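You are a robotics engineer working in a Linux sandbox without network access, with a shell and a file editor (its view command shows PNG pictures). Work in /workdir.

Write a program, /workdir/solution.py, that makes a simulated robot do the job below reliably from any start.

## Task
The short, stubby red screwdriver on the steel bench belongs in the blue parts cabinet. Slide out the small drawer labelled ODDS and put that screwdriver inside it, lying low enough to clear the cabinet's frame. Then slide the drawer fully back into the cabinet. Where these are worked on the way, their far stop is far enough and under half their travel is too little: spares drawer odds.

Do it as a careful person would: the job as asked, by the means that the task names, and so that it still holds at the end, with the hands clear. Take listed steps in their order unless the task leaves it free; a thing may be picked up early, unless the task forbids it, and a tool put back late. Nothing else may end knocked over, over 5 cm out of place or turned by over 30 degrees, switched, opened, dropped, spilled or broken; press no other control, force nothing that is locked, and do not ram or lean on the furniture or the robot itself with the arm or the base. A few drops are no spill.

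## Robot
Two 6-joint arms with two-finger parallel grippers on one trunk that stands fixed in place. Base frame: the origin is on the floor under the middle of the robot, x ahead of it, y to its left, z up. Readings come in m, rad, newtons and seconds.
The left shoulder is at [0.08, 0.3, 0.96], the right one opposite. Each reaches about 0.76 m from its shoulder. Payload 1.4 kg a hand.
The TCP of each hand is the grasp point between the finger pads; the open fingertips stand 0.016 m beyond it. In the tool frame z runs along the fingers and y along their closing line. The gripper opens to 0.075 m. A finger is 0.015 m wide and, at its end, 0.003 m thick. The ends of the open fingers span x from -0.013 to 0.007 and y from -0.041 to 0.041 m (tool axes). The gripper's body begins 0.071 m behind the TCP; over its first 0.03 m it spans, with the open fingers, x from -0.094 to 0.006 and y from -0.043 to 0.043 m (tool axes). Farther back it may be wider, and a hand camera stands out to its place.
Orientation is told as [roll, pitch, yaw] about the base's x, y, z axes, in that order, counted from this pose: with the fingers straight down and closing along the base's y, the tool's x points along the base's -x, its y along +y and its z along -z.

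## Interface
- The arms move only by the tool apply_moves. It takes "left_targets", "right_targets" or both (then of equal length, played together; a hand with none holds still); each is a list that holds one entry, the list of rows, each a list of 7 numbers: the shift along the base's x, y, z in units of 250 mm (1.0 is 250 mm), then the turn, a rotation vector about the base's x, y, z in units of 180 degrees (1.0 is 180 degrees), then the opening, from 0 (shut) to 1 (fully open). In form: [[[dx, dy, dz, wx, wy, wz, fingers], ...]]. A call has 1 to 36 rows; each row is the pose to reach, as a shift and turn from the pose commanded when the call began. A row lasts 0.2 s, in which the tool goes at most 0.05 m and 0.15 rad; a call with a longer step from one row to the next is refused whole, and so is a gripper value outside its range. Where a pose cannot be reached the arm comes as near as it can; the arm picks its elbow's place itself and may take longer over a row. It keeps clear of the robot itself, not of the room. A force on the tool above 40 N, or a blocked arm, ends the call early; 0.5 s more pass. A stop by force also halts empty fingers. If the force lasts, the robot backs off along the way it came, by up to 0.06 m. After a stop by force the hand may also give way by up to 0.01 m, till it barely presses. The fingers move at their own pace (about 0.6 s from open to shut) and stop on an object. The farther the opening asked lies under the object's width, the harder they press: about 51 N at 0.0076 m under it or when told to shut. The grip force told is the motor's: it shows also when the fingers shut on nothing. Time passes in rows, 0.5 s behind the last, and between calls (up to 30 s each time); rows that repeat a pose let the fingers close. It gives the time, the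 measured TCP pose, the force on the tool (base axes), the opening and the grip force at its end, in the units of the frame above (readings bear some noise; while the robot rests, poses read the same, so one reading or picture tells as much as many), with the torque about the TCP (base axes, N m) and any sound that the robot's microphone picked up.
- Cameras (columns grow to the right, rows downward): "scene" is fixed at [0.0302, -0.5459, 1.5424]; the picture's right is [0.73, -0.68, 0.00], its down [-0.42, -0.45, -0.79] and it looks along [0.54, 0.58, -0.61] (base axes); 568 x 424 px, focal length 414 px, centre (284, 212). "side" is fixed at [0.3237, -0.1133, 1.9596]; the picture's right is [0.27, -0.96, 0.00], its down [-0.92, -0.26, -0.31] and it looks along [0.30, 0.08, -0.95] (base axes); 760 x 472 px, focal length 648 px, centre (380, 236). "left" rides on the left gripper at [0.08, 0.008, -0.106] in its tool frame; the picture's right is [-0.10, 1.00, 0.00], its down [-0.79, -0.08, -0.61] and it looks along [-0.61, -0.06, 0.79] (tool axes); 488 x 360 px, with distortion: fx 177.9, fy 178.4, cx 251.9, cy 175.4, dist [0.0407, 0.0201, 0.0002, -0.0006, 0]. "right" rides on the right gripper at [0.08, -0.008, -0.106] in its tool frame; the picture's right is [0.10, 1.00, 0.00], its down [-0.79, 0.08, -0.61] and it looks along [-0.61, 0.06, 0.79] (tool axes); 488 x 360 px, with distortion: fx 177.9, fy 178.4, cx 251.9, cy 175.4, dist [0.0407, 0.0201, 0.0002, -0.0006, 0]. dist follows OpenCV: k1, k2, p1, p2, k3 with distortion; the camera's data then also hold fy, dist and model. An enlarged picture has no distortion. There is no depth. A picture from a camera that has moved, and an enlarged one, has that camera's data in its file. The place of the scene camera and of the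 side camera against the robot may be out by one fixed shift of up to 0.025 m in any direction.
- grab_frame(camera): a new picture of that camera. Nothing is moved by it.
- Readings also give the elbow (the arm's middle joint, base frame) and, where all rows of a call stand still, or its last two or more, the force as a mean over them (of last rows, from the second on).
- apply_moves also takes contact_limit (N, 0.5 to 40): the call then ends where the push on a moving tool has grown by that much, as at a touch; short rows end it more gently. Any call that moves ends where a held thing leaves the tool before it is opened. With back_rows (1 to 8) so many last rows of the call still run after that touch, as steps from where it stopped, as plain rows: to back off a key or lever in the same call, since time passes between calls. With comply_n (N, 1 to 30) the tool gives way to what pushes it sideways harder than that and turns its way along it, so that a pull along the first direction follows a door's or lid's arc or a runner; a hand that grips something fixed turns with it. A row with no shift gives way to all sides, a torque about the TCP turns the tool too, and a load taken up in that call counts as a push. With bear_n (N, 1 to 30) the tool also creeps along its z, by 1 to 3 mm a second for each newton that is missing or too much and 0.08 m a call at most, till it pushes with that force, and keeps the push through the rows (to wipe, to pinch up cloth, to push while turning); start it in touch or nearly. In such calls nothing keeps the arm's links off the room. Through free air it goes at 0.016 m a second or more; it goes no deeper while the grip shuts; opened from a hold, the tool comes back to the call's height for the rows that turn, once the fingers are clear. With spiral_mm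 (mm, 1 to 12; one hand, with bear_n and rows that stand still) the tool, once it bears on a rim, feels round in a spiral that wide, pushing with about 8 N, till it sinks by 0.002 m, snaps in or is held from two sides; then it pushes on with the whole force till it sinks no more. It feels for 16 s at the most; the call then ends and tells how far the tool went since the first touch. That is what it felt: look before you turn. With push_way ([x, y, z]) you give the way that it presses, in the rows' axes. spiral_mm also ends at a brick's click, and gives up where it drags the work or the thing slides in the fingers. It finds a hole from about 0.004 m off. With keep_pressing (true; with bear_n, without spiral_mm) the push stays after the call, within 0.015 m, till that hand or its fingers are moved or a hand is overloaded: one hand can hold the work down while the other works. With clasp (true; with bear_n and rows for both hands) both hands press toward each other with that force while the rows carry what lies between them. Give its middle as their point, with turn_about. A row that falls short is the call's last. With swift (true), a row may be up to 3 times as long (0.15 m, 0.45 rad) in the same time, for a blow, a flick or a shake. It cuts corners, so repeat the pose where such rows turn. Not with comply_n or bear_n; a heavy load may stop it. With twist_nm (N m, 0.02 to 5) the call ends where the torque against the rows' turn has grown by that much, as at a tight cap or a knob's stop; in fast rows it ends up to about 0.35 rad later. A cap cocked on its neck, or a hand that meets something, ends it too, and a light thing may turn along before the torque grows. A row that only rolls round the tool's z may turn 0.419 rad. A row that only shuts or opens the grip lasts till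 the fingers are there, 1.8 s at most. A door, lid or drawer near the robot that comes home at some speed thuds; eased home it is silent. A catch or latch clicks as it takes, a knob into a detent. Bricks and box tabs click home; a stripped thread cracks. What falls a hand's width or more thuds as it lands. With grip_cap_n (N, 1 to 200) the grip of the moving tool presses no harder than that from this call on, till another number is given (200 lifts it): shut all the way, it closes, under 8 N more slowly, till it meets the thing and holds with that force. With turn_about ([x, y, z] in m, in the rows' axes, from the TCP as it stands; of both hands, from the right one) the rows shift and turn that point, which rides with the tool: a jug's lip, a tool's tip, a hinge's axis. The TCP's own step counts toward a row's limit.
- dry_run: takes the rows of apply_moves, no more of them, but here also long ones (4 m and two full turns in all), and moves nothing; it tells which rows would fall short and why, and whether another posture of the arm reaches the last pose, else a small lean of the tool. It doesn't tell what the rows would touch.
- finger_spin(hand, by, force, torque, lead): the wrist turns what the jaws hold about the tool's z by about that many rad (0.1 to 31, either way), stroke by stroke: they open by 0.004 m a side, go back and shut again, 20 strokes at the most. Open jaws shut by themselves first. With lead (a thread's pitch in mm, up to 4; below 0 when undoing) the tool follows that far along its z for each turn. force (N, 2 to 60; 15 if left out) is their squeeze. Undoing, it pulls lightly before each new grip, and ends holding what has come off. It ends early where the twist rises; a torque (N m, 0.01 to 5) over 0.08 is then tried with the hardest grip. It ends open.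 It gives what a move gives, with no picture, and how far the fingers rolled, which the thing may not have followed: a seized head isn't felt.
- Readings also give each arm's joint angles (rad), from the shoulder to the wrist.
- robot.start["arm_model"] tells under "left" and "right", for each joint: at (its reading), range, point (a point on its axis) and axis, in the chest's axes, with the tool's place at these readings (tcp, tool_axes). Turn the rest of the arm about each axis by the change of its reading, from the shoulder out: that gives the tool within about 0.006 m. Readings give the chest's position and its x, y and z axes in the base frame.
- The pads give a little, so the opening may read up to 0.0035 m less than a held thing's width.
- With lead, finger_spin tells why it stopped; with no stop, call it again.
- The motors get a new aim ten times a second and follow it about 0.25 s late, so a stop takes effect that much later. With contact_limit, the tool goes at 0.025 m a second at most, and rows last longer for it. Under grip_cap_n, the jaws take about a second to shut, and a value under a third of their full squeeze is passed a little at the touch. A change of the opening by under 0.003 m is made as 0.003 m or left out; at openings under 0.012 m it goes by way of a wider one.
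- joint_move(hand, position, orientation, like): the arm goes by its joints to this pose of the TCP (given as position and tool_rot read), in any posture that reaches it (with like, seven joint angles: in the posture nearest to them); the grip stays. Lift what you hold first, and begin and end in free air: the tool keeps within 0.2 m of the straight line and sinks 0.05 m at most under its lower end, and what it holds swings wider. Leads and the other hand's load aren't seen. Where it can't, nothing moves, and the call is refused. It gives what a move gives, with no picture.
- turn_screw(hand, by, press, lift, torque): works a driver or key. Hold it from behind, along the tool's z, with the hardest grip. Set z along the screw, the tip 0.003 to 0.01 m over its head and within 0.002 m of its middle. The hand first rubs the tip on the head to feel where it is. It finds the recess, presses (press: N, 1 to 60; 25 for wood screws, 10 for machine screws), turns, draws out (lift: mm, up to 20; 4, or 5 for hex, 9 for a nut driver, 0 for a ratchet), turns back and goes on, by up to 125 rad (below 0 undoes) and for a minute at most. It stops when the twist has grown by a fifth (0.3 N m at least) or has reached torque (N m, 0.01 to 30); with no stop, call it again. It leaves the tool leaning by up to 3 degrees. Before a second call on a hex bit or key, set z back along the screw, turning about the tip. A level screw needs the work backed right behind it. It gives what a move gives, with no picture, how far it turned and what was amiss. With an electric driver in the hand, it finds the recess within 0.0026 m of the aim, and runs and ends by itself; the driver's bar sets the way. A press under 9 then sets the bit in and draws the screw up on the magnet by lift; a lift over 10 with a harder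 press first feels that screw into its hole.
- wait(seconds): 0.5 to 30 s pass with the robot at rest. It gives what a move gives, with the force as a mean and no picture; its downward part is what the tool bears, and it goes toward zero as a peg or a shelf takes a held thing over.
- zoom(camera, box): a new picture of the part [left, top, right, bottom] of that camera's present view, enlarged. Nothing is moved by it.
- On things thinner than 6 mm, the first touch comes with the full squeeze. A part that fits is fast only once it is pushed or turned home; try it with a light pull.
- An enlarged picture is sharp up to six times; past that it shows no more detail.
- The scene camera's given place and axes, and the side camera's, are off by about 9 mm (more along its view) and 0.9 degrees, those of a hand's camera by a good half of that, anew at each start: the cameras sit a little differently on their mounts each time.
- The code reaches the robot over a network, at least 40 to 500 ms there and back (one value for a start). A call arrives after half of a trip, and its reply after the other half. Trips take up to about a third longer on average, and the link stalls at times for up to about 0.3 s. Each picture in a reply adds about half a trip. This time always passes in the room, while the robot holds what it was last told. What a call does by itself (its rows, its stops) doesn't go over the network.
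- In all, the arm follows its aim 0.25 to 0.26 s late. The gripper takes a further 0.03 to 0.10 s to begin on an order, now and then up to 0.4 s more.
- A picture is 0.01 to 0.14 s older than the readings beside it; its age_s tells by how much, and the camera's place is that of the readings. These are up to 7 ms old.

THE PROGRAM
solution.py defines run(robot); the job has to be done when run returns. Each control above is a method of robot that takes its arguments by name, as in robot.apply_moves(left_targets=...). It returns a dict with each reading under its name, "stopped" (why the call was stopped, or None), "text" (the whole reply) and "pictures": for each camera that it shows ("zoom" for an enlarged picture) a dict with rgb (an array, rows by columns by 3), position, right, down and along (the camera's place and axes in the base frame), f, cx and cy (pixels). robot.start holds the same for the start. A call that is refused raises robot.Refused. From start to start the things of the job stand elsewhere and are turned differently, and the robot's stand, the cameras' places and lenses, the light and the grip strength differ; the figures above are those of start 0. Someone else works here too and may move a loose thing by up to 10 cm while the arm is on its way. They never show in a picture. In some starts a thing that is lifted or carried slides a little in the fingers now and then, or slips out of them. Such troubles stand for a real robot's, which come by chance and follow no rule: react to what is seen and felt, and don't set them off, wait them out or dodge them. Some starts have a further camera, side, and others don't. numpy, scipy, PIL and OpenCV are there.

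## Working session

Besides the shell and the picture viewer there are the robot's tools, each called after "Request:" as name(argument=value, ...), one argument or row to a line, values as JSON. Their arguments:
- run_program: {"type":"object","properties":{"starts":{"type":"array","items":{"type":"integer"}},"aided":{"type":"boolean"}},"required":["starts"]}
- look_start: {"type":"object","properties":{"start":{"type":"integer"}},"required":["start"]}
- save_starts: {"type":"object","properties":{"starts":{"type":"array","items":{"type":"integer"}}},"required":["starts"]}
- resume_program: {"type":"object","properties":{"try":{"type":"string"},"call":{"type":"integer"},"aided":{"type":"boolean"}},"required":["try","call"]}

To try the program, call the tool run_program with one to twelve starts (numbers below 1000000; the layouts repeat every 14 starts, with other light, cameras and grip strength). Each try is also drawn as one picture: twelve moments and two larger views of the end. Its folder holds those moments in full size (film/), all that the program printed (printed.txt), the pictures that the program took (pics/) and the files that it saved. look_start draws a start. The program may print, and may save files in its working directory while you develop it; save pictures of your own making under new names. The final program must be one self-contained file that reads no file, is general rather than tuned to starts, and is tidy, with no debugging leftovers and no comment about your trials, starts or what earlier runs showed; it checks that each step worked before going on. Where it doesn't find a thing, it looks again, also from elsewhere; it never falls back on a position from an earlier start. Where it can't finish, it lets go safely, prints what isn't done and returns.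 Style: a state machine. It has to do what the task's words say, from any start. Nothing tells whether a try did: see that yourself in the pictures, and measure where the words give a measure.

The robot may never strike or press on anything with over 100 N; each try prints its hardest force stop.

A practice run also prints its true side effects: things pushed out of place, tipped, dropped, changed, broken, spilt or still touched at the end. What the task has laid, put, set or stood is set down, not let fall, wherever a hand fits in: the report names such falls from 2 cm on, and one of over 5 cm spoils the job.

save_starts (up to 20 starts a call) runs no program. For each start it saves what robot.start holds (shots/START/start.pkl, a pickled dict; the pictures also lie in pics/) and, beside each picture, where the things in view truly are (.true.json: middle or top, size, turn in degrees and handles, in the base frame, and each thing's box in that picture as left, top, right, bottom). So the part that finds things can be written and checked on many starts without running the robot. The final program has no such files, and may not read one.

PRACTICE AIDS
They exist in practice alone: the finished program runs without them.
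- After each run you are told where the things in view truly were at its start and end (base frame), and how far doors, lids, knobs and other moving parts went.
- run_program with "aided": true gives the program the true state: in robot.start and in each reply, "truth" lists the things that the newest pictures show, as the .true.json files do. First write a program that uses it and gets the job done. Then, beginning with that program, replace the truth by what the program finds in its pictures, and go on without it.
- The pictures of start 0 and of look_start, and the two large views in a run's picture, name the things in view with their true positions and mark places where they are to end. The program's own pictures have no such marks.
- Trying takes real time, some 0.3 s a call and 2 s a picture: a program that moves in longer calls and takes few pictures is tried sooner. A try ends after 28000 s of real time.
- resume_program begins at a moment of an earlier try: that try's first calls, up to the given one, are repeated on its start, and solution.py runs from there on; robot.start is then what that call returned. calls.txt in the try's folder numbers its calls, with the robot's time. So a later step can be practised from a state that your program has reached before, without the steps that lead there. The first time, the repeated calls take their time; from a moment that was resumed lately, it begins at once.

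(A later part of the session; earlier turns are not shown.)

```bash
cd /workdir && cat src/p1.py src/p2.py
```

```text
"""Put the stubby red screwdriver into the drawer labelled ODDS, then shut the drawer.

The arms' readings are too coarse for this, so the hand cameras do the measuring: the fingertips
tell where a camera sits on its hand, and the drawer labels tell where it is in the room.

The drawer is near the end of the arms' reach, so the hand comes in almost level. To be set down
rather than dropped, the screwdriver is carried by its shaft with the handle hanging lower. If
its shaft cannot be taken so, it is first turned on the bench by its handle.

Poses are 4x4 matrices. Unless said otherwise they are in the cabinet's frame: the origin is the
middle of the ODDS label with the drawer shut, x points into the cabinet, y left and z up.
"""
import itertools
from collections import Counter

import cv2
import numpy as np
from numpy.linalg import inv, norm
from scipy import ndimage
from scipy.optimize import least_squares, minimize
from scipy.spatial import cKDTree
from scipy.spatial.transform import Rotation


class Trouble(Exception):
    """A step did not work out; the message says which."""


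# ------------------------------------------------------------------------------------ geometry

X, Y, Z = np.eye(3)
DOWN = np.diag([-1.0, 1.0, -1.0])


def rot(vector):
    return Rotation.from_rotvec(vector).as_matrix()


def rotvec(matrix):
    return Rotation.from_matrix(matrix).as_rotvec()


def about(axis, degrees):
    return rot(np.multiply.outer(np.radians(degrees), axis))


def unit(vector):
    return vector / norm(vector, axis=-1, keepdims=True)


def pose(rotation=np.eye(3), position=(0, 0, 0)):
    shape = np.broadcast_shapes(np.shape(rotation)[:-2], np.shape(position)[:-1])
    result = np.zeros(shape + (4, 4))
    result[..., :3, :3], result[..., :3, 3], result[..., 3, 3] = rotation, position, 1
    return result


def move(frame, points):
    return np.asarray(points) @ np.swapaxes(frame[..., :3, :3], -1, -2) + frame[..., None, :3, 3]


def shifted(frame, shift):
    return pose(frame[..., :3, :3], frame[..., :3, 3] + shift)


def nudge(frame, change):
    """The frame turned about its own origin by change[:3] and shifted by change[3:6]."""
    return pose(rot(change[:3]) @ frame[:3, :3], frame[:3, 3] + change[3:6])


def offset(start, end):
    """The change that nudges start into end."""
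    return np.r_[rotvec(end[:3, :3] @ start[:3, :3].T), end[:3, 3] - start[:3, 3]]


def aim(yaw, tilt, roll=0):
    """Tool axes with the fingers tilted from straight down toward yaw (all in degrees)."""
    return about(Z, yaw) @ about(-Y, tilt) @ DOWN @ about(Z, roll)


def heading(vector):
    return np.degrees(np.arctan2(vector[..., 1], vector[..., 0]))


def grid(*axes):
    """All combinations of the axes' values, one a row."""
    return np.stack(np.meshgrid(*axes, indexing='ij'), -1).reshape(-1, len(axes))


def corners(low, high):
    return grid(*zip(low, high))


# ---------------------------------------------------------------------- the arms and the hands

SHOULDER = np.array([0.06, 0.3, 0.96])
UPPER_ARM, FOREARM, WRIST, HAND_LENGTH, HAND_OFFSET, AXIS_GAP = 0.264, 0.2523, 0.0743, 0.1656, 0.045, 0.02
JOINT_LOW = np.array([-1.7, -1.5, 0.0, -1.536, -1.536, -2.06])
JOINT_HIGH = np.array([1.7, 2.05, 2.8, 1.297 + 0.239, 1.536, 2.06])
ELBOW_CRANK = 0.239
WIDEST = 0.075

# A finger in the tool's frame: at each z its thickness and the x of its sloping back.
FINGER_Z = np.array([-0.071, -0.053, -0.043, -0.035, -0.03, -0.02, -0.01, 0.0, 0.008, 0.016])
FINGER_THICKNESS = np.array([23, 23, 19.5, 17, 15.2, 11.1, 7.1, 5.2, 3.8, 2.4]) / 1000
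FINGER_BACK = np.array([-94, -94, -94, -65, -50, -34.4, -27.9, -21.5, -15.6, -8.2]) / 1000
FINGER_FRONT = 0.006
PALM = ((-0.094, -0.052, -0.1), (0.008, 0.052, -0.058))


def joints_for(tool, side):
    """Joint angles for tool poses in the base frame, and the reach (m) that is left over."""
    across, along = tool[..., :3, 0], tool[..., :3, 2]
    wrist = tool[..., :3, 3] - HAND_LENGTH * along - HAND_OFFSET * across - SHOULDER * [1, side, 1]
    out = unit(wrist * [1, 1, 0])
    normal = np.cross(Z, out)
    swivel = np.sum(along * normal, -1)
    link = unit(along - normal * swivel[..., None])
    pivot = wrist - WRIST * link
    radius, height = np.sum(pivot * out, -1) - AXIS_GAP, pivot[..., 2]
    span = np.hypot(radius, height)
    bend = np.arccos(np.clip((span**2 - UPPER_ARM**2 - FOREARM**2) / (2 * UPPER_ARM * FOREARM), -1, 1))
    lift = np.arctan2(radius, height) - np.arctan2(FOREARM * np.sin(bend), UPPER_ARM + FOREARM * np.cos(bend))
    pitch = np.arctan2(np.sum(link * out, -1), link[..., 2]) % (2 * np.pi)
    unrolled = np.cross(normal, link)
    roll = np.arctan2(np.sum(np.cross(unrolled, across) * along, -1), np.sum(unrolled * across, -1))
    angles = [np.radians(heading(out)), lift, bend, pitch - lift - bend - ELBOW_CRANK,
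              np.arcsin(swivel.clip(-1, 1)), roll]
    return np.stack(angles, -1), UPPER_ARM + FOREARM - span


def tool_for(joints, side):
    """The tool's pose in the base frame at these joint angles."""
    turn, lift, bend, flex, swivel, roll = joints
    pitch = lift + bend + ELBOW_CRANK + flex
    links = ((UPPER_ARM, lift), (FOREARM, lift + bend), (WRIST, pitch))
    wrist = AXIS_GAP * X + sum(size * (np.sin(angle) * X + np.cos(angle) * Z) for size, angle in links)
    axes = rot(turn * Z) @ rot(pitch * Y) @ rot(-swivel * X) @ rot(roll * Z)
    return pose(axes, SHOULDER * [1, side, 1] + rot(turn * Z) @ wrist + axes @ [HAND_OFFSET, 0, HAND_LENGTH])


def finger_slices(width, side, heights=FINGER_Z):
    """The four corners of one finger's cross-section at each of the heights."""
    thickness = np.interp(heights, FINGER_Z, FINGER_THICKNESS)
    back = np.interp(heights, FINGER_Z, FINGER_BACK)
    return np.array([corners((x, side * width / 2, z), (FINGER_FRONT, side * (width / 2 + t), z))[::2]
                     for x, t, z in zip(back, thickness, heights)])


def hand_solids(width):
    """The hand as convex pieces, each given by its corners in the tool's frame."""
    fingers = [finger_slices(width, side) for side in (1, -1)]
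    return [corners(*PALM)] + [np.vstack(pair) for finger in fingers for pair in zip(finger, finger[1:])]


# ------------------------------------------------------------------------------------ pictures

class View:
    """One picture with its camera's data. Hidden parts of `grey` are NaN."""

    def __init__(self, picture):
        self.rgb = picture['rgb'].astype(np.float32)
        self.grey = cv2.cvtColor(self.rgb, cv2.COLOR_RGB2GRAY)
        axes = np.column_stack([picture['right'], picture['down'], picture['along']])
        self.told_pose = pose(rot(rotvec(axes)), picture['position'])
        self.focal = np.array([picture['f'], picture.get('fy', picture['f'])])
        self.centre = np.array([picture['cx'], picture['cy']]) - 0.5
        self.radial = picture.get('dist', (0, 0))[:2]
        self.size = np.array(self.grey.shape[::-1])

    def pixels(self, points, camera):
        local = (np.asarray(points) - camera[:3, 3]) @ camera[:3, :3]
        depth = local[..., 2:]
        flat = np.where(depth > 1e-3, local[..., :2] / np.maximum(depth, 1e-3), 5.0).clip(-5, 5)
        square = np.sum(flat**2, -1, keepdims=True)
        return flat * (1 + square * (self.radial[0] + square * self.radial[1])) * self.focal + self.centre

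    def sample(self, image, points, camera):
        """The image's values where the points show; NaN outside the picture."""
        where = self.pixels(points, camera).astype(np.float32)
        values = cv2.remap(image, where.reshape(len(where), -1, 2), None, cv2.INTER_LINEAR,
                           borderValue=(np.nan,) * 3)
        return values.reshape(where.shape[:-1] + image.shape[2:])

    def covered(self, solids, camera, margin=0.025):
        """The pixels on convex solids or within an angle of margin from them."""
        mask = np.zeros(self.grey.shape, np.uint8)
        for solid in solids:
            ahead = solid[(solid - camera[:3, 3]) @ camera[:3, 2] > 0.005]
            if len(ahead) > 2:
                outline = cv2.convexHull(self.pixels(ahead, camera).clip(-5000, 5000).astype(np.int32))
                cv2.fillConvexPoly(mask, outline, 1)
        rim = int(self.focal[0] * margin) * 2 + 1
        return cv2.dilate(mask, np.ones((rim, rim), np.uint8)) > 0


def lookup(image, pixels):
    return ndimage.map_coordinates(image, [pixels[..., 1], pixels[..., 0]], order=1, cval=np.nan)


def finger_edges(width):
    """Points on the fingers' outlines as their own camera sees them, with steps out of and along them."""
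    points, outward, along = [], [], []
    heights = np.linspace(-0.02, 0.014, 12)
    for side in (1, -1):
        slices = finger_slices(width, side, heights)
        for edge, way in ((slices[:, 3], side * Y), (slices[:, 0], -side * Y)):
            points += list(edge)
            outward += [way] * len(edge)
            along += list(unit(np.gradient(edge, axis=0)))
        points += [[FINGER_FRONT, side * (width / 2 + 0.0015), FINGER_Z[-1]]] * 2
        outward += [Z] * 2
        along += [Y] * 2
    return np.array(points), np.array(outward), np.array(along)


def fit_mount(views, widths, told):
    """The camera's pose in the tool's frame, from two pictures that differ only in the opening."""
    logs = [np.log(cv2.GaussianBlur(view.grey, (0, 0), 1.0) + 8) for view in views]
    shifts = grid(*[np.arange(-0.021, 0.0211, 0.0015)] * 3)
    score = -np.sum(shifts**2, 1) / 0.05**2
    outlines = []
    for view, width, darkening in zip(views, widths, (logs[1] - logs[0], logs[0] - logs[1])):
        points, outward, along = finger_edges(width)
        here = view.pixels(points, told)
        normals = unit((view.pixels(points + along * 1e-4, told) - here)[:, ::-1] * [1, -1])
        normals *= np.sign(np.sum(normals * (view.pixels(points + outward * 1e-4, told) - here), 1))[:, None]
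        outlines.append((view, points, normals))
        finger = cv2.GaussianBlur(np.clip(darkening / 0.4, 0, 1), (0, 0), 2.0)
        tried = view.pixels(points - shifts[:, None], told)
        score += np.nan_to_num(lookup(finger, tried - 4 * normals) - lookup(finger, tried + 4 * normals)).mean(1)
    change = np.r_[0, 0, 0, shifts[score.argmax()]]
    for span in (6, 4, 3):
        steps, matches = np.arange(-span - 3, span + 3.1, 0.25), []
        for view, points, normals in outlines:
            lines = view.pixels(points, nudge(told, change))[:, None] + normals[:, None] * steps[:, None]
            rise = np.nan_to_num(ndimage.gaussian_filter1d(lookup(view.grey, lines), 3, order=1))[:, 12:-12]
            best = rise.argmax(1)
            good = (rise.max(1) > 1) & (best > 0) & (best < rise.shape[1] - 1)
            matches.append((view, points[good], normals[good], lines[good, best[good] + 12]))

        def misfit(trial):
            gaps = [np.sum((view.pixels(points, nudge(told, trial)) - seen) * normals, 1)
                    for view, points, normals, seen in matches]
            return np.r_[np.concatenate(gaps) / 0.5, np.tile(trial / np.repeat([0.015, 0.03], 3), 4)]

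        fit = least_squares(misfit, change, loss='soft_l1', x_scale=0.001)
        change = fit.x
    share = np.sum(np.abs(fit.fun[:-24]) < 2.5) / sum(len(points) for _, points, _ in outlines)
    note('mount', np.degrees(change[:3]), change[3:] * 1000, share, score.max())  #DBG
    return nudge(told, change) if share > 0.45 and score.max() > 0.5 else None


# --------------------------------------------------------------------------------- the cabinet

PITCH = np.array([0.1055, 0.075])         # from drawer to drawer, along y and z
HALF_FRONT, RIM, UNDERSIDE = 0.049, 0.020, -0.040
HALF_LABEL = np.array([0.0352, 0.010])
WALL, FLOOR, SHELF = 0.003, -0.037, 0.031
TAB_LENGTH, HALF_TAB, TAB_HEIGHT = 0.025, 0.020, -0.0245
TRAVEL = 0.125
PLINTH = 0.048                            # from the bench to the lowest labels
READABLE = 0.62                           # least likeness at which a label counts as read

# Places on a front's border and on its label's border: y, z and the outward direction.
FRONT_BORDER = np.array([(y, z, 0, np.sign(z)) for z in (RIM, UNDERSIDE) for y in (-0.04, -0.028, 0.028, 0.04)]
                        + [(s * HALF_FRONT, z, s, 0) for s in (1, -1) for z in (0.012, -0.018, -0.03)])
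LABEL_BORDER = np.array([(y, s * HALF_LABEL[1], 0, s) for s in (1, -1) for y in np.linspace(-0.029, 0.029, 5)]
                        + [(s * HALF_LABEL[0], z, s, 0) for s in (1, -1) for z in (-0.004, 0, 0.004)])


def on_face(yz):
    return np.insert(yz, 0, 0, axis=-1)


def face_patch(half_width, half_height, step):
    """Points on the cabinet's face, laid out like an upright picture."""
    columns, rows = round(half_width / step), round(half_height / step)
    y, z = np.meshgrid(np.arange(columns, -columns - 1, -1) * step, np.arange(rows, -rows - 1, -1) * step)
    return np.stack([0 * y, y, z], -1)


def reproject(points, old_camera, new_camera):
    """Where the rays to these points meet the face if the camera is really at new_camera."""
    rays = (points - old_camera[:3, 3]) @ old_camera[:3, :3] @ new_camera[:3, :3].T
    return new_camera[:3, 3] - rays * new_camera[0, 3] / rays[:, :1]


def find_fronts(view, camera):
    """The label centres of all that looks like a drawer front in the plane x = 0, with scores."""
    step = 0.002
    cell = face_patch(0.056, 0.046, step)
    y, z = np.abs(cell[..., 1]), cell[..., 2]
    template = np.where((y < HALF_FRONT) & (z < RIM) & (z > UNDERSIDE), 0.85, 0.15)
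    template[(y < HALF_LABEL[0]) & (np.abs(z) < HALF_LABEL[1])] = 1
    template[(y < 0.026) & (np.abs(z) < 0.006)] = 0.68
    rows = z[:, 0] < SHELF
    template = cv2.GaussianBlur(template.astype(np.float32), (0, 0), 0.8)[rows]
    plane = face_patch(0.7, 0.4, step) + camera[:3, 3] * [0, 1, 1]
    image = view.sample(view.grey, plane, camera)
    score = cv2.matchTemplate(cv2.GaussianBlur(np.nan_to_num(image), (0, 0), 0.8), template, cv2.TM_CCOEFF_NORMED)
    hidden = cv2.matchTemplate(np.isnan(image).astype(np.float32), np.ones_like(template), cv2.TM_CCORR)
    score[hidden > 0.03 * template.size] = 0
    peaks = np.nonzero((score == ndimage.maximum_filter(score, (51, 75))) & (score > 0.72))
    return plane[peaks] - cell[rows][0, 0], score[peaks]


def find_lattice(view, camera):
    """Finds the rows of drawers in a picture whose camera pose is given in the base frame.

    Returns the camera's pose in a frame centred on one of the labels, or None.
    """
    trials = [shifted(camera, -(camera[0, 3] + distance) * X) for distance in 0.2 * 1.07**np.arange(19)]
    found = [find_fronts(view, trial) for trial in trials]
    best = np.argmax([np.sum(scores - 0.7) for _, scores in found])
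    points = found[best][0]
    if len(points) < 5:
        return None
    anchor = points[norm(points - np.median(points, 0), axis=1).argmin()]
    camera, points, change = shifted(trials[best], -anchor), points - anchor, np.zeros(6)

    def places(trial):
        return reproject(points, camera, nudge(camera, trial))[:, 1:]

    for radius, slack in ((0.15, 0.025), (0.25, 0.02), (0.4, 0.015), (1, 0.015), (1, 0.008)):
        cells = np.round(places(change) / PITCH) * PITCH
        use = (norm(points, axis=1) < radius) & (norm(places(change) - cells, axis=1) < slack)
        change = least_squares(lambda trial: np.r_[(places(trial) - cells)[use].ravel() / 0.002, trial / 0.1],
                               change, loss='soft_l1').x
    return nudge(camera, change) if use.sum() >= 5 else None


def seen_cells(view, camera):
    """Column and row numbers of the drawer fronts that the picture shows."""
    places = find_fronts(view, camera)[0][:, 1:]
    cells = np.round(places / PITCH)
    return cells[np.abs(places - cells * PITCH).max(1) < 0.006]


def border_points(view, camera, centres, border, span, contrast):
    """Searches across expected light-to-dark borders: where expected, their normals, where seen."""
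    expected = (centres[:, None] + on_face(border[:, :2])).reshape(-1, 3)
    normals = np.tile(on_face(border[:, 2:]), (len(centres), 1))
    step = max(0.00025, span / 25)
    steps = np.arange(-12 - round(span / step), 13 + round(span / step)) * step
    strips = (expected[:, None, None] + normals[:, None, None] * steps[:, None, None]
              + np.cross(X, normals)[:, None, None] * np.linspace(-0.0055, 0.0055, 9)[:, None])
    profile = np.log(np.sort(view.sample(view.grey, strips, camera), 2)[..., 5:].mean(2) + 5)
    fall = -ndimage.gaussian_filter1d(profile, 2.5, order=1)[:, 12:-12]
    drop = profile[:, 5:-19] - profile[:, 19:-5]
    peak = (fall > np.roll(fall, 1, 1)) & (fall >= np.roll(fall, -1, 1))
    peak &= (drop > contrast[0]) & (drop < contrast[1])
    peak[:, [0, -1]] = False
    seen = expected + normals * steps[12 + np.where(peak, fall, 0).argmax(1), None]
    return [values[peak.any(1)] for values in (expected, normals, seen)]


def fit_camera(view, guess, centres):
    """The camera's pose from the borders of fronts and labels, with its covariance; or None."""
    change, camera = np.zeros(8), guess
    for border, span, contrast, noise in ((FRONT_BORDER, 0.022, (0.35, 9), 0.004),
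                                          (FRONT_BORDER, 0.012, (0.35, 9), 0.003),
                                          (LABEL_BORDER, 0.006, (0.05, 0.5), 0.0012),
                                          (LABEL_BORDER, 0.003, (0.05, 0.5), 0.0006),
                                          (LABEL_BORDER, 0.002, (0.05, 0.5), 0.0004)):
        expected, normals, seen = border_points(view, camera, centres, border, span, contrast)
        if len(expected) < 20:
            return None

        def misfit(trial):
            gaps = np.sum((reproject(seen, camera, nudge(guess, trial)) - expected) * normals, 1)
            gaps -= np.abs(normals[:, 1:]) @ trial[6:]      # blur widens what is light
            return np.r_[gaps / noise, np.tile(trial / np.repeat([0.03, 0.008, noise], [3, 3, 2]) / 3, 9)]

        fit = least_squares(misfit, np.r_[change[:6], 0, 0], loss='cauchy', x_scale=0.001)
        change, camera = fit.x, nudge(guess, fit.x)
    share = np.mean(np.abs(fit.fun[:len(expected)]) < 2)
    note('  fit', len(expected), share, np.degrees(change[:3]), change[3:6] * 1000)  #DBG
    if share < 0.65:
        return None
    return camera, inv(fit.jac.T @ fit.jac)[:6, :6]


def odds_likeness(view, camera, centre):
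    """How well the worst of a label's four letters matches O, D, D, S (1 is perfect)."""
    step = 0.0005
    image = view.sample(view.grey, face_patch(0.033, 0.011, step) + centre, camera)
    if np.isnan(image).any():
        return -1.0
    turn = np.linspace(-np.pi / 2, 1.5 * np.pi, 25)
    ring = np.c_[6.1 * np.cos(turn), 6.2 * np.sin(turn)]
    letter_d = np.vstack([ring[:13], [(-4, 6.2), (-4, -6.2), (0, -6.2)]])
    half_s = np.array([(4.7, -3.3), (3.3, -5.6), (0, -6.3), (-3.1, -5.6), (-4.4, -3.2), (-3.1, -1.0)])
    strokes = [ring + (-20.8, 0), letter_d + (-7, 0), letter_d + (6.7, 0), np.vstack([half_s, -half_s[::-1]]) + (20.7, 0)]
    ink = np.zeros((180, 610), np.uint8)
    cv2.polylines(ink, [np.int32(stroke * 10 + (305, 90)) for stroke in strokes], False, 255, 14)
    ink = cv2.GaussianBlur(cv2.resize(ink, (122, 36), interpolation=cv2.INTER_AREA).astype(np.float32), (0, 0), 1.3)
    spare = image.shape[1] - ink.shape[1]
    letters = [cv2.matchTemplate(-image[:, start:end + spare], ink[:, start:end], cv2.TM_CCOEFF_NORMED)
               for start, end in ((0, 35), (35, 62), (62, 90), (90, 122))]
    return float(np.min(letters, 0).max())


def drawer_opening(view, camera):
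    """How far out the picture shows the ODDS label, or None if it does not show it."""
    trials = np.arange(-0.005, TRAVEL + 0.015, 0.003)
    likeness = [odds_likeness(view, camera, -out * X) for out in trials]
    if max(likeness) < READABLE:
        return None
    out = trials[np.argmax(likeness)]
    for span in (0.005, 0.002):
        expected, normals, seen = border_points(view, camera, -out * X[None], LABEL_BORDER, span, (0.05, 0.5))
        if len(expected) < 6:
            return None
        rays = seen - camera[:3, 3]

        def misfit(trial):
            hits = camera[:3, 3] - rays * (camera[0, 3] + trial[0]) / rays[:, :1]
            return np.sum((hits - expected) * normals, 1) / 0.0004

        out = least_squares(misfit, [out], loss='soft_l1', x_scale=0.001).x[0]
    return out
```

```bash
cd /workdir && cat src/p3.py src/p5.py
```

```text
# ----------------------------------------------------------------------------- the screwdriver
# Its frame: the origin is on the axis at the butt, x points to the tip and z up.

LENGTH, BALANCE, AXIS_HEIGHT = 0.095, 0.03, 0.0155
HANDLE_WIDTHS, SHAFT_WIDTHS = (0.022, 0.06), (0.002, 0.008)     # what the jaws read, least and most
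DIP = 7.0                                 # degrees by which its tip sinks as it rests on the handle's taper
MATCH, FAINT_MATCH = 0.45, 0.28           # least match at which it counts as seen: anywhere, and where expected
# From butt to tip: distance and half width (mm), squareness, then redness and darkness up to the next.
PROFILE = np.array([(0, 7.5, 0.5, 1, 0.35), (2.2, 11.6, 0.4, 1, 0.35), (8.5, 16.1, 0.85, 0, 1),
                    (16, 16.3, 1.2, 0, 1), (27.5, 16.1, 0.9, 0, 1), (39, 13.2, 0.5, 1, 0.45),
                    (42.5, 12, 0.2, 1, 0.45), (49, 13.6, 0.2, 1, 0.45), (51, 10.6, 0.2, 1, 0.45),
                    (53.5, 2.3, 0, 0, -0.3), (79.5, 2.3, 0, 0, 1), (91, 2, 0, 0, 1), (95, 0.7, 0, 0, 1)])


def screwdriver_rings():
    turn = np.arange(16) * np.pi / 8
    distance, half_width, squareness = PROFILE.T[:3, :, None]
    radius = half_width * (1 + 0.14 * squareness * np.sin(2 * turn)**2)
    return np.stack([distance + 0 * turn, radius * np.cos(turn),
                     radius * np.sin(turn) * (1 - 0.07 * squareness)], -1) / 1000


RINGS = screwdriver_rings()


def lying(balance, yaw, dip=DIP):
    """The pose of a screwdriver at rest, from its point of balance and its angles."""
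    return pose(about(Z, yaw) @ about(Y, dip), balance) @ pose(position=-BALANCE * X)


def balance_point(place):
    return place[..., :3, 3] + BALANCE * place[..., :3, 0]


def alike(place, other):
    """Whether two poses of the screwdriver are the same but for errors of measuring."""
    turn = (heading(place[:3, 0]) - heading(other[:3, 0]) + 180) % 360 - 180
    return norm((balance_point(place) - balance_point(other))[:2]) < 0.016 and abs(turn) < 14


def screwdriver_gap(points):
    """The least distance from the screwdriver of each set of points, given in its frame."""
    along, aside = points[..., 0], norm(points[..., 1:], axis=-1)
    radius = np.max([np.interp(along + shift, *PROFILE.T[:2] / 1000) for shift in (-0.003, 0.003)], 0)
    return np.hypot(along - along.clip(0, LENGTH), np.maximum(aside - radius, 0)).min(-1)


def redness(rgb):
    red, green, blue = np.moveaxis(rgb, -1, 0)
    return np.clip((red - green - 1.5 * np.maximum(green - blue, 0)) / (red + green + 15), 0, 0.45)


class CloseUp:
    """The part of a picture around a point, to be compared with drawings of the screwdriver.

    Only fine detail is compared, which leaves out shadows and the blurred mirror image in the bench.
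    """

    def __init__(self, view, camera, centre, step, half):
        along = unit(centre - camera[:3, 3])
        right = unit(np.cross(camera[:3, 1], along))
        self.camera = pose(np.column_stack([right, np.cross(along, right), along]), camera[:3, 3])
        self.focal, self.half = norm(centre - camera[:3, 3]) / step, half
        rows, columns = np.mgrid[-half:half + 1, -half:half + 1]
        self.rays = np.stack([columns, rows, np.full_like(rows, 1) * self.focal], -1) @ self.camera[:3, :3].T
        points = camera[:3, 3] + self.rays * step
        rgb = view.sample(view.rgb, points, camera)
        self.open = np.isfinite(view.sample(view.grey, points, camera))
        self.layers = np.nan_to_num(np.stack([redness(rgb), -np.log(rgb[..., 1] + 10)], -1))

    def detail(self, layers, blur):
        weight = self.open[..., None].astype(np.float32).repeat(2, -1)
        fine, coarse = [cv2.GaussianBlur(layers * weight, (0, 0), sigma)
                        / (cv2.GaussianBlur(weight, (0, 0), sigma) + 1e-3) for sigma in (blur, 2.5 * blur)]
        return (fine - coarse) * weight

    def drawing(self, place):
        rings = move(inv(self.camera) @ place, RINGS)
        pixels = np.int32((rings[..., :2] / rings[..., 2:].clip(0.01) * self.focal + self.half) * 16)
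        image = np.zeros(self.layers.shape, np.float32)
        for k in np.argsort(-norm((rings[1:] + rings[:-1]).mean(1), axis=1)):
            cv2.fillConvexPoly(image, cv2.convexHull(pixels[k:k + 2].reshape(-1, 2)), PROFILE[k, 3:].tolist(), shift=4)
        return image

    def search(self, places):
        """Tries poses about the centre at all shifts: the index and ray of the best three unlike ones."""
        seen, rim = self.detail(self.layers, 2.0), self.half // 3
        results = []
        for place in places:
            drawn = cv2.GaussianBlur(self.drawing(place), (0, 0), 2.0)
            drawn = (drawn - cv2.GaussianBlur(drawn, (0, 0), 4.6))[rim:-rim, rim:-rim]
            results.append(sum(cv2.matchTemplate(seen[..., k], drawn[..., k], cv2.TM_CCORR)
                               / (norm(drawn[..., k]) * norm(seen[..., k]) + 1e-6) for k in (0, 1)))
        scores = np.max(results, (1, 2))
        peaks = np.flatnonzero(scores == ndimage.maximum_filter1d(scores, 7, mode='wrap'))
        rays = self.rays[self.half - rim:self.half + rim + 1, self.half - rim:self.half + rim + 1].reshape(-1, 3)
        return [(index, rays[results[index].argmax()]) for index in peaks[np.argsort(-scores[peaks])][:3]]

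    def refine(self, place_for, steps, blurs=(3.0, 1.2), reluctance=0.0):
        """Fits place_for(values), from zero on: gives the pose and its match (1 is perfect)."""
        values = np.zeros(len(steps))
        for blur in blurs:
            near = cv2.dilate(self.drawing(place_for(values * steps))[..., 1], np.ones((25, 25))) > 0
            seen = self.detail(self.layers, blur)[near]
            seen /= norm(seen, axis=0) + 1e-6

            def misfit(trial):
                drawn = self.detail(self.drawing(place_for(trial * steps)), blur)
                match = np.mean(np.sum(seen * drawn[near], 0) / (norm(drawn, axis=(0, 1)) + 1e-6))
                return reluctance * trial @ trial - match

            simplex = values + np.vstack([np.zeros(len(steps)), np.eye(len(steps)) * blur / 3])
            fit = minimize(misfit, values, method='Nelder-Mead',
                           options={'initial_simplex': simplex, 'xatol': 0.04, 'fatol': 1e-3, 'maxfev': 200})
            values = fit.x
        return place_for(values * steps), -fit.fun


def at_height(camera, rays, height):
    return camera[:3, 3] + rays * (height - camera[2, 3]) / rays[..., 2:]


def red_spots(view, camera, height):
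    """Where the picture's reddest spots would lie at this height, the strongest first."""
    red = redness(cv2.GaussianBlur(view.rgb, (0, 0), 0.8))
    labels, count = ndimage.label((red > 0.25) & np.isfinite(view.grey))
    spots = []
    for index in np.argsort(-ndimage.sum(red, labels, np.arange(1, count + 1)))[:6] + 1:
        flat = (np.argwhere(labels == index).mean(0)[::-1] - view.centre) / view.focal
        ray = camera[:3, :3] @ np.r_[flat, 1]
        if ray[2] < -0.1 and np.sum(labels == index) > 5:
            spots.append(at_height(camera, ray, height))
    return spots


def fit_lying(view, camera, spot):
    """The screwdriver at rest near spot, whose z is that of its balance: its pose and the match."""
    yaws = np.arange(0, 360, 10)
    wide, fits = CloseUp(view, camera, spot, 0.001, 105), []
    for index, ray in wide.search(lying(spot, yaws)):
        balance, yaw = at_height(camera, ray, spot[2]), yaws[index]
        close = CloseUp(view, camera, move(lying(balance, yaw), [0.04 * X])[0], 0.0007, 90)
        fits.append(close.refine(
            lambda change: lying(balance + [*change[:2], 0], yaw + change[2], np.clip(DIP - change[3], -1, DIP + 1)),
            np.array([0.003, 0.003, 6, 4])))
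    return max(fits, key=lambda fit: fit[1])


def fit_held(view, mount, expected):
    """The screwdriver that the jaws hold by its shaft: its pose in the tool's frame and the match."""
    pads = pose(position=(-0.002, 0, 0.008))
    held = inv(pads) @ shifted(expected, -expected[1, 3] * Y)
    close, fits = CloseUp(view, mount, move(pads @ held, [0.025 * X])[0], 0.0006, 90), []
    for swing, roll in itertools.product((0, 15, -15, 30, -30), (0, 90)):
        def place_for(change):
            return pads @ pose(about(Y, swing + change[0])) @ held @ pose(about(X, roll + change[1]), change[2:])

        fits.append(close.refine(place_for, np.array([6, 6, 0.004, 0.002, 0.001]), (5.0, 2.5, 1.5), 0.008))
        if fits[-1][1] > MATCH + 0.05:
            break
    overlay(close, view, mount, max(fits, key=lambda fit: fit[1])[0], 0.0006)  #DBG
    return max(fits, key=lambda fit: fit[1])


def find_clutter(view, camera, bench):
    """Points on the bench, in front of the cabinet, where the picture shows the outline of something."""
    x, y = np.meshgrid(np.arange(-0.45, -0.05, 0.003), np.arange(-0.7, 0.7, 0.003))
    points = np.stack([x, y, 0 * x + bench + 0.01], -1)
    image = np.log(view.rgb + 15)
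    detail = np.abs(cv2.GaussianBlur(image, (0, 0), 1.0) - cv2.GaussianBlur(image, (0, 0), 2.5)).max(-1)
    detail[np.isnan(view.grey)] = 0
    marked = ndimage.binary_opening(view.sample(detail, points, camera) > 0.045, np.ones((2, 2)))
    return points[ndimage.binary_closing(marked, iterations=3)]


# ------------------------------------------------------------------------------------- planning

STAND_OFF = 0.07                          # from the pose of the last look to a grasp
CARRY_HEIGHT = 0.045
OVER_DRAWER = np.array([-0.012, 0, 0.085])  # from where the screwdriver is let go to where it waits
SPARE, LAST_SPARE = 0.012, 0.005          # least reach to keep in hand: as a rule, and at a pinch
SHAFT_APPROACH = 0.044                    # opening of the jaws on the way to the shaft


def backed(tool, distance=STAND_OFF):
    return shifted(tool, -distance * tool[..., :3, 2])


def overlooking(arm, grasp, distance):
    """The tool backed off a grasp, and raised if need be till its camera looks down on the spot."""
    tool = backed(grasp, distance)
    ray = (tool @ arm.mount)[:3, 3] - grasp[:3, 3]
    return shifted(tool, max(0.55 * norm(ray[:2]) - ray[2], 0) * Z)


def drawn_in(arm, tool, distance):
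    """The tool moved level toward its shoulder."""
    return shifted(tool, distance * unit((arm.shoulder - tool[:3, 3]) * [1, 1, 0]))


def on_bench(room, place):
    """The level frame on the bench under the screwdriver's point of balance."""
    return pose(about(Z, heading(place[..., :3, 0])), balance_point(place) * [1, 1, 0] + room.bench * Z)


def shaft_grasps():
    """Grasps of the shaft from the butt's side, in the frame that on_bench gives, with their costs."""
    tilts = np.array([25, 30, 35, 40])
    axes, toe = aim(0, tilts), np.array([FINGER_FRONT, 0, FINGER_Z[-1]])
    along = 0.027 + 0.03 * np.tan(np.radians(tilts))
    return pose(axes, np.outer(along, X) + 0.001 * Z - axes @ toe), np.abs(tilts - 34) / 20


def handle_grasps():
    """Grasps of the handle: the poses, how far the closing jaws will turn it, and the costs.

    Those of one row hold it alike once the jaws are shut. The steep, square ones are cheap;
    the slanting and skew ones serve at the end of the reach.
    """
    flip, tilt, lean = grid((0, 180), (-35, -25, -12, 0, 12, 22, 30, 37, 44, 49, 53), (0, -10, 10, -18, 18)).T[..., None]
    skew, along = grid(np.arange(-60, 61, 12), (-0.011, -0.018, 0.002)).T
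    axes = about(Z, skew) @ (about(X, lean[:, 0]) @ aim(flip[:, 0], tilt[:, 0]))[:, None]
    tools = pose(axes, np.outer(along, X) + AXIS_HEIGHT * Z - axes @ [-0.003, 0, 0.007])
    hand = hand_points(WIDEST)
    rise = np.maximum(0.004 - move(tools, hand)[..., 2].min(-1), 0.001)
    tools = shifted(tools, rise[..., None] * Z)
    at_rest = inv(lying(AXIS_HEIGHT * Z, 0))
    gap = np.min([screwdriver_gap(move(at_rest @ backed(tools, distance), hand)) for distance in (0, 0.015, 0.03)], 0)
    costs = (tilt / 45)**2 + (lean / 10)**2 + (skew / 14)**2 + ((along + 0.011) / 0.007)**2 + (rise / 0.006)**2
    return tools, skew, np.where((gap > 0.005) & (rise < 0.01), costs, np.inf)


def grasp_cost(arm, tools, width, opening=None):
    """What speaks against taking or leaving something at these poses; inf where it cannot be done."""
    spare = arm.spare(tools, backed(tools))
    cost = np.full(spare.shape, np.inf)
    fit = spare > LAST_SPARE
    if fit.any():
        points = move(tools[fit], hand_points(width)[::3])
        risen = np.concatenate([points, points + CARRY_HEIGHT * Z], 1)
        furniture, clutter = arm.room.furniture_gap(risen, opening), arm.room.clutter_gap(points)
        cost[fit] = (np.where(furniture > 0.012, 0, np.inf) + (np.maximum(0.04 - spare[fit], 0) / 0.016)**3
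                     + (np.maximum(0.025 - clutter, 0) / 0.01)**2 + np.where(clutter < 0.005, 20, 0))
    return cost


def plan_shaft_grasp(arm, frames):
    """For screwdrivers at these bench frames: the best grasp of the shaft and its cost."""
    grasps, costs = shaft_grasps()
    total = grasp_cost(arm, frames[..., None, :, :] @ grasps, SHAFT_APPROACH, TRAVEL) + costs
    return grasps[total.argmin(-1)], total.min(-1)


def plan_turn(arms, placer, place):
    """The best way to move the screwdriver by its handle so that the placer can take its shaft.

    Returns the arm, the grasp in the bench frame, the turn by the jaws and the new bench frame.
    """
    room, frame = placer.room, on_bench(placer.room, place)
    x, y, swerve = grid(np.arange(-0.32, -0.19, 0.03), np.arange(-0.1, 0.36, 0.04), np.arange(-165, 181, 15)).T
    spots = np.c_[x, y, 0 * x + room.bench]
    goals = pose(about(Z, heading(spots - placer.shoulder) + swerve), spots)
    radius = norm(spots - placer.shoulder, axis=1)
    rest = plan_shaft_grasp(placer, goals)[1] + (swerve / 40)**2
    rest = np.where(rest < 3, rest, 8 + np.abs(swerve) / 12 + 30 * np.abs(radius - 0.5))    # it takes another turn
    rest += 3 * norm(spots - frame[:3, 3], axis=1) + ((x + 0.26) / 0.06)**2
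    rest[room.clutter_gap(move(goals @ lying(AXIS_HEIGHT * Z, 0), RINGS[::2, ::8].reshape(-1, 3))) < 0.03] = np.inf
    grasps, skews, costs = handle_grasps()
    best = (np.inf, None)
    for arm in arms:
        taking = grasp_cost(arm, frame @ grasps, WIDEST) + costs
        for row in np.argsort(taking.min(1)):
            column = taking[row].argmin()
            hopeful = np.flatnonzero(rest + taking[row, column] < best[0])
            if not len(hopeful):
                break
            leaving = goals[hopeful] @ pose(about(Z, -skews[column])) @ grasps[row, column]
            total = rest[hopeful] + taking[row, column] + grasp_cost(arm, leaving, WIDEST)
            total[arm.spare(shifted(leaving, CARRY_HEIGHT * Z)) < SPARE] = np.inf
            if total.min() < best[0]:
                best = total.min(), (arm, grasps[row, column], skews[column], goals[hopeful[total.argmin()]])
    note('  turn cost', best[0])  #DBG
    return best[1]


def tab_grasp(arm, opening):
    """The level grasp of the tab, from above and below, with the camera toward the other arm."""
    return pose(aim(0, 90, -90 * arm.side), (-opening - 0.006 - FINGER_Z[-1], 0, TAB_HEIGHT))


def plan_placing(arm):
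    """The tool's pose that leaves the held screwdriver lowest in the open drawer."""
    room = arm.room
    body = move(arm.load, RINGS[:, ::2].reshape(-1, 3))
    axes = aim(*grid(np.arange(-30, 31, 5), np.arange(45, 88, 2.5)).T)
    turned = move(pose(axes), body)
    low, high = turned.min(1), turned.max(1)
    snug = np.c_[WALL - room.opening - low[:, 0], -(low[:, 1] + high[:, 1]) / 2, FLOOR - low[:, 2]]
    shifts = grid((0.007, 0.010, 0.014), [0], (0, 0.003, 0.006, 0.01, 0.015, 0.02, 0.03))
    tools = pose(axes[:, None], snug[:, None] + shifts).reshape(-1, 4, 4)
    shifts = np.tile(shifts, (len(axes), 1))
    spare = arm.spare(tools, shifted(tools, 0.065 * Z), shifted(tools, OVER_DRAWER))
    tools, shifts, spare = [values[spare > SPARE] for values in (tools, shifts, spare)]
    if not len(tools):
        raise Trouble('the open drawer is out of reach')
    points = move(tools, np.vstack([hand_points(arm.width + 0.012), body[::2]]))
    gap = np.min([box_distance(points, *wall).min(1) for wall in room.drawer_walls()], 0)
    gap = np.minimum(gap, -TAB_LENGTH - points[..., 0].max(1))
    drop = balance_point(tools @ arm.load)[:, 2] - FLOOR - AXIS_HEIGHT
    cost = drop + 0.5 * shifts[:, 2] + 2 * np.maximum(0.009 - gap, 0) + 0.3 * np.maximum(0.03 - spare, 0)
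    cost[(gap < 0.003) | (drop > 0.042)] = np.inf
    best = cost.argmin()
    note('  placing', drop[best], gap[best], spare[best], shifts[best] * 1000, heading(tools[best, :3, 2]), np.degrees(np.arccos(-tools[best, 2, 2])), tools[best, :3, 3] * 1000)  #DBG
    if np.isinf(cost[best]):
        raise Trouble('the screwdriver, held as it is, does not go into the drawer')
    return tools[best]


def plan_view_into_drawer(arm):
    """A pose from which the camera looks into the open drawer as steeply as the arm allows."""
    target = np.array([-arm.room.opening / 2, 0, FLOOR + AXIS_HEIGHT])
    outward = heading(target - arm.shoulder)
    yaw, tilt, roll, back, side, up = grid(outward + np.array([-20, 0, 20]), (45, 55, 65, 75), (-100, -85, 85, 100),
                                           np.arange(0.06, 0.25, 0.03), (-0.05, 0, 0.05), np.arange(0.1, 0.3, 0.03)).T
    tools = pose(aim(yaw, tilt, roll), target + np.c_[-back, side, up]) @ pose(position=-arm.mount[:3, 3])
    tools = tools[arm.spare(tools) > SPARE]
    tools = tools[arm.room.furniture_gap(move(tools, hand_points(WIDEST)[::3])) > 0.025]
    marks = target + corners((-0.055, -0.03, 0), (0.055, 0.03, 0))
    pixels = arm.lens.pixels(move(inv(tools), marks), arm.mount)
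    hidden = arm.lens.covered(hand_solids(WIDEST), arm.mount)
    hidden[:15] = hidden[:, :15] = hidden[:, -15:] = True
    shown = np.mean(lookup(hidden.astype(np.float32), pixels) == 0, 1)
    steep = unit((tools @ arm.mount)[:, :3, 3] - target)[:, 2]
    note('  view', (shown + steep).max(), np.degrees(np.arcsin(steep[np.argmax(shown + steep)])))  #DBG
    return tools[np.argmax(shown + steep)]
```

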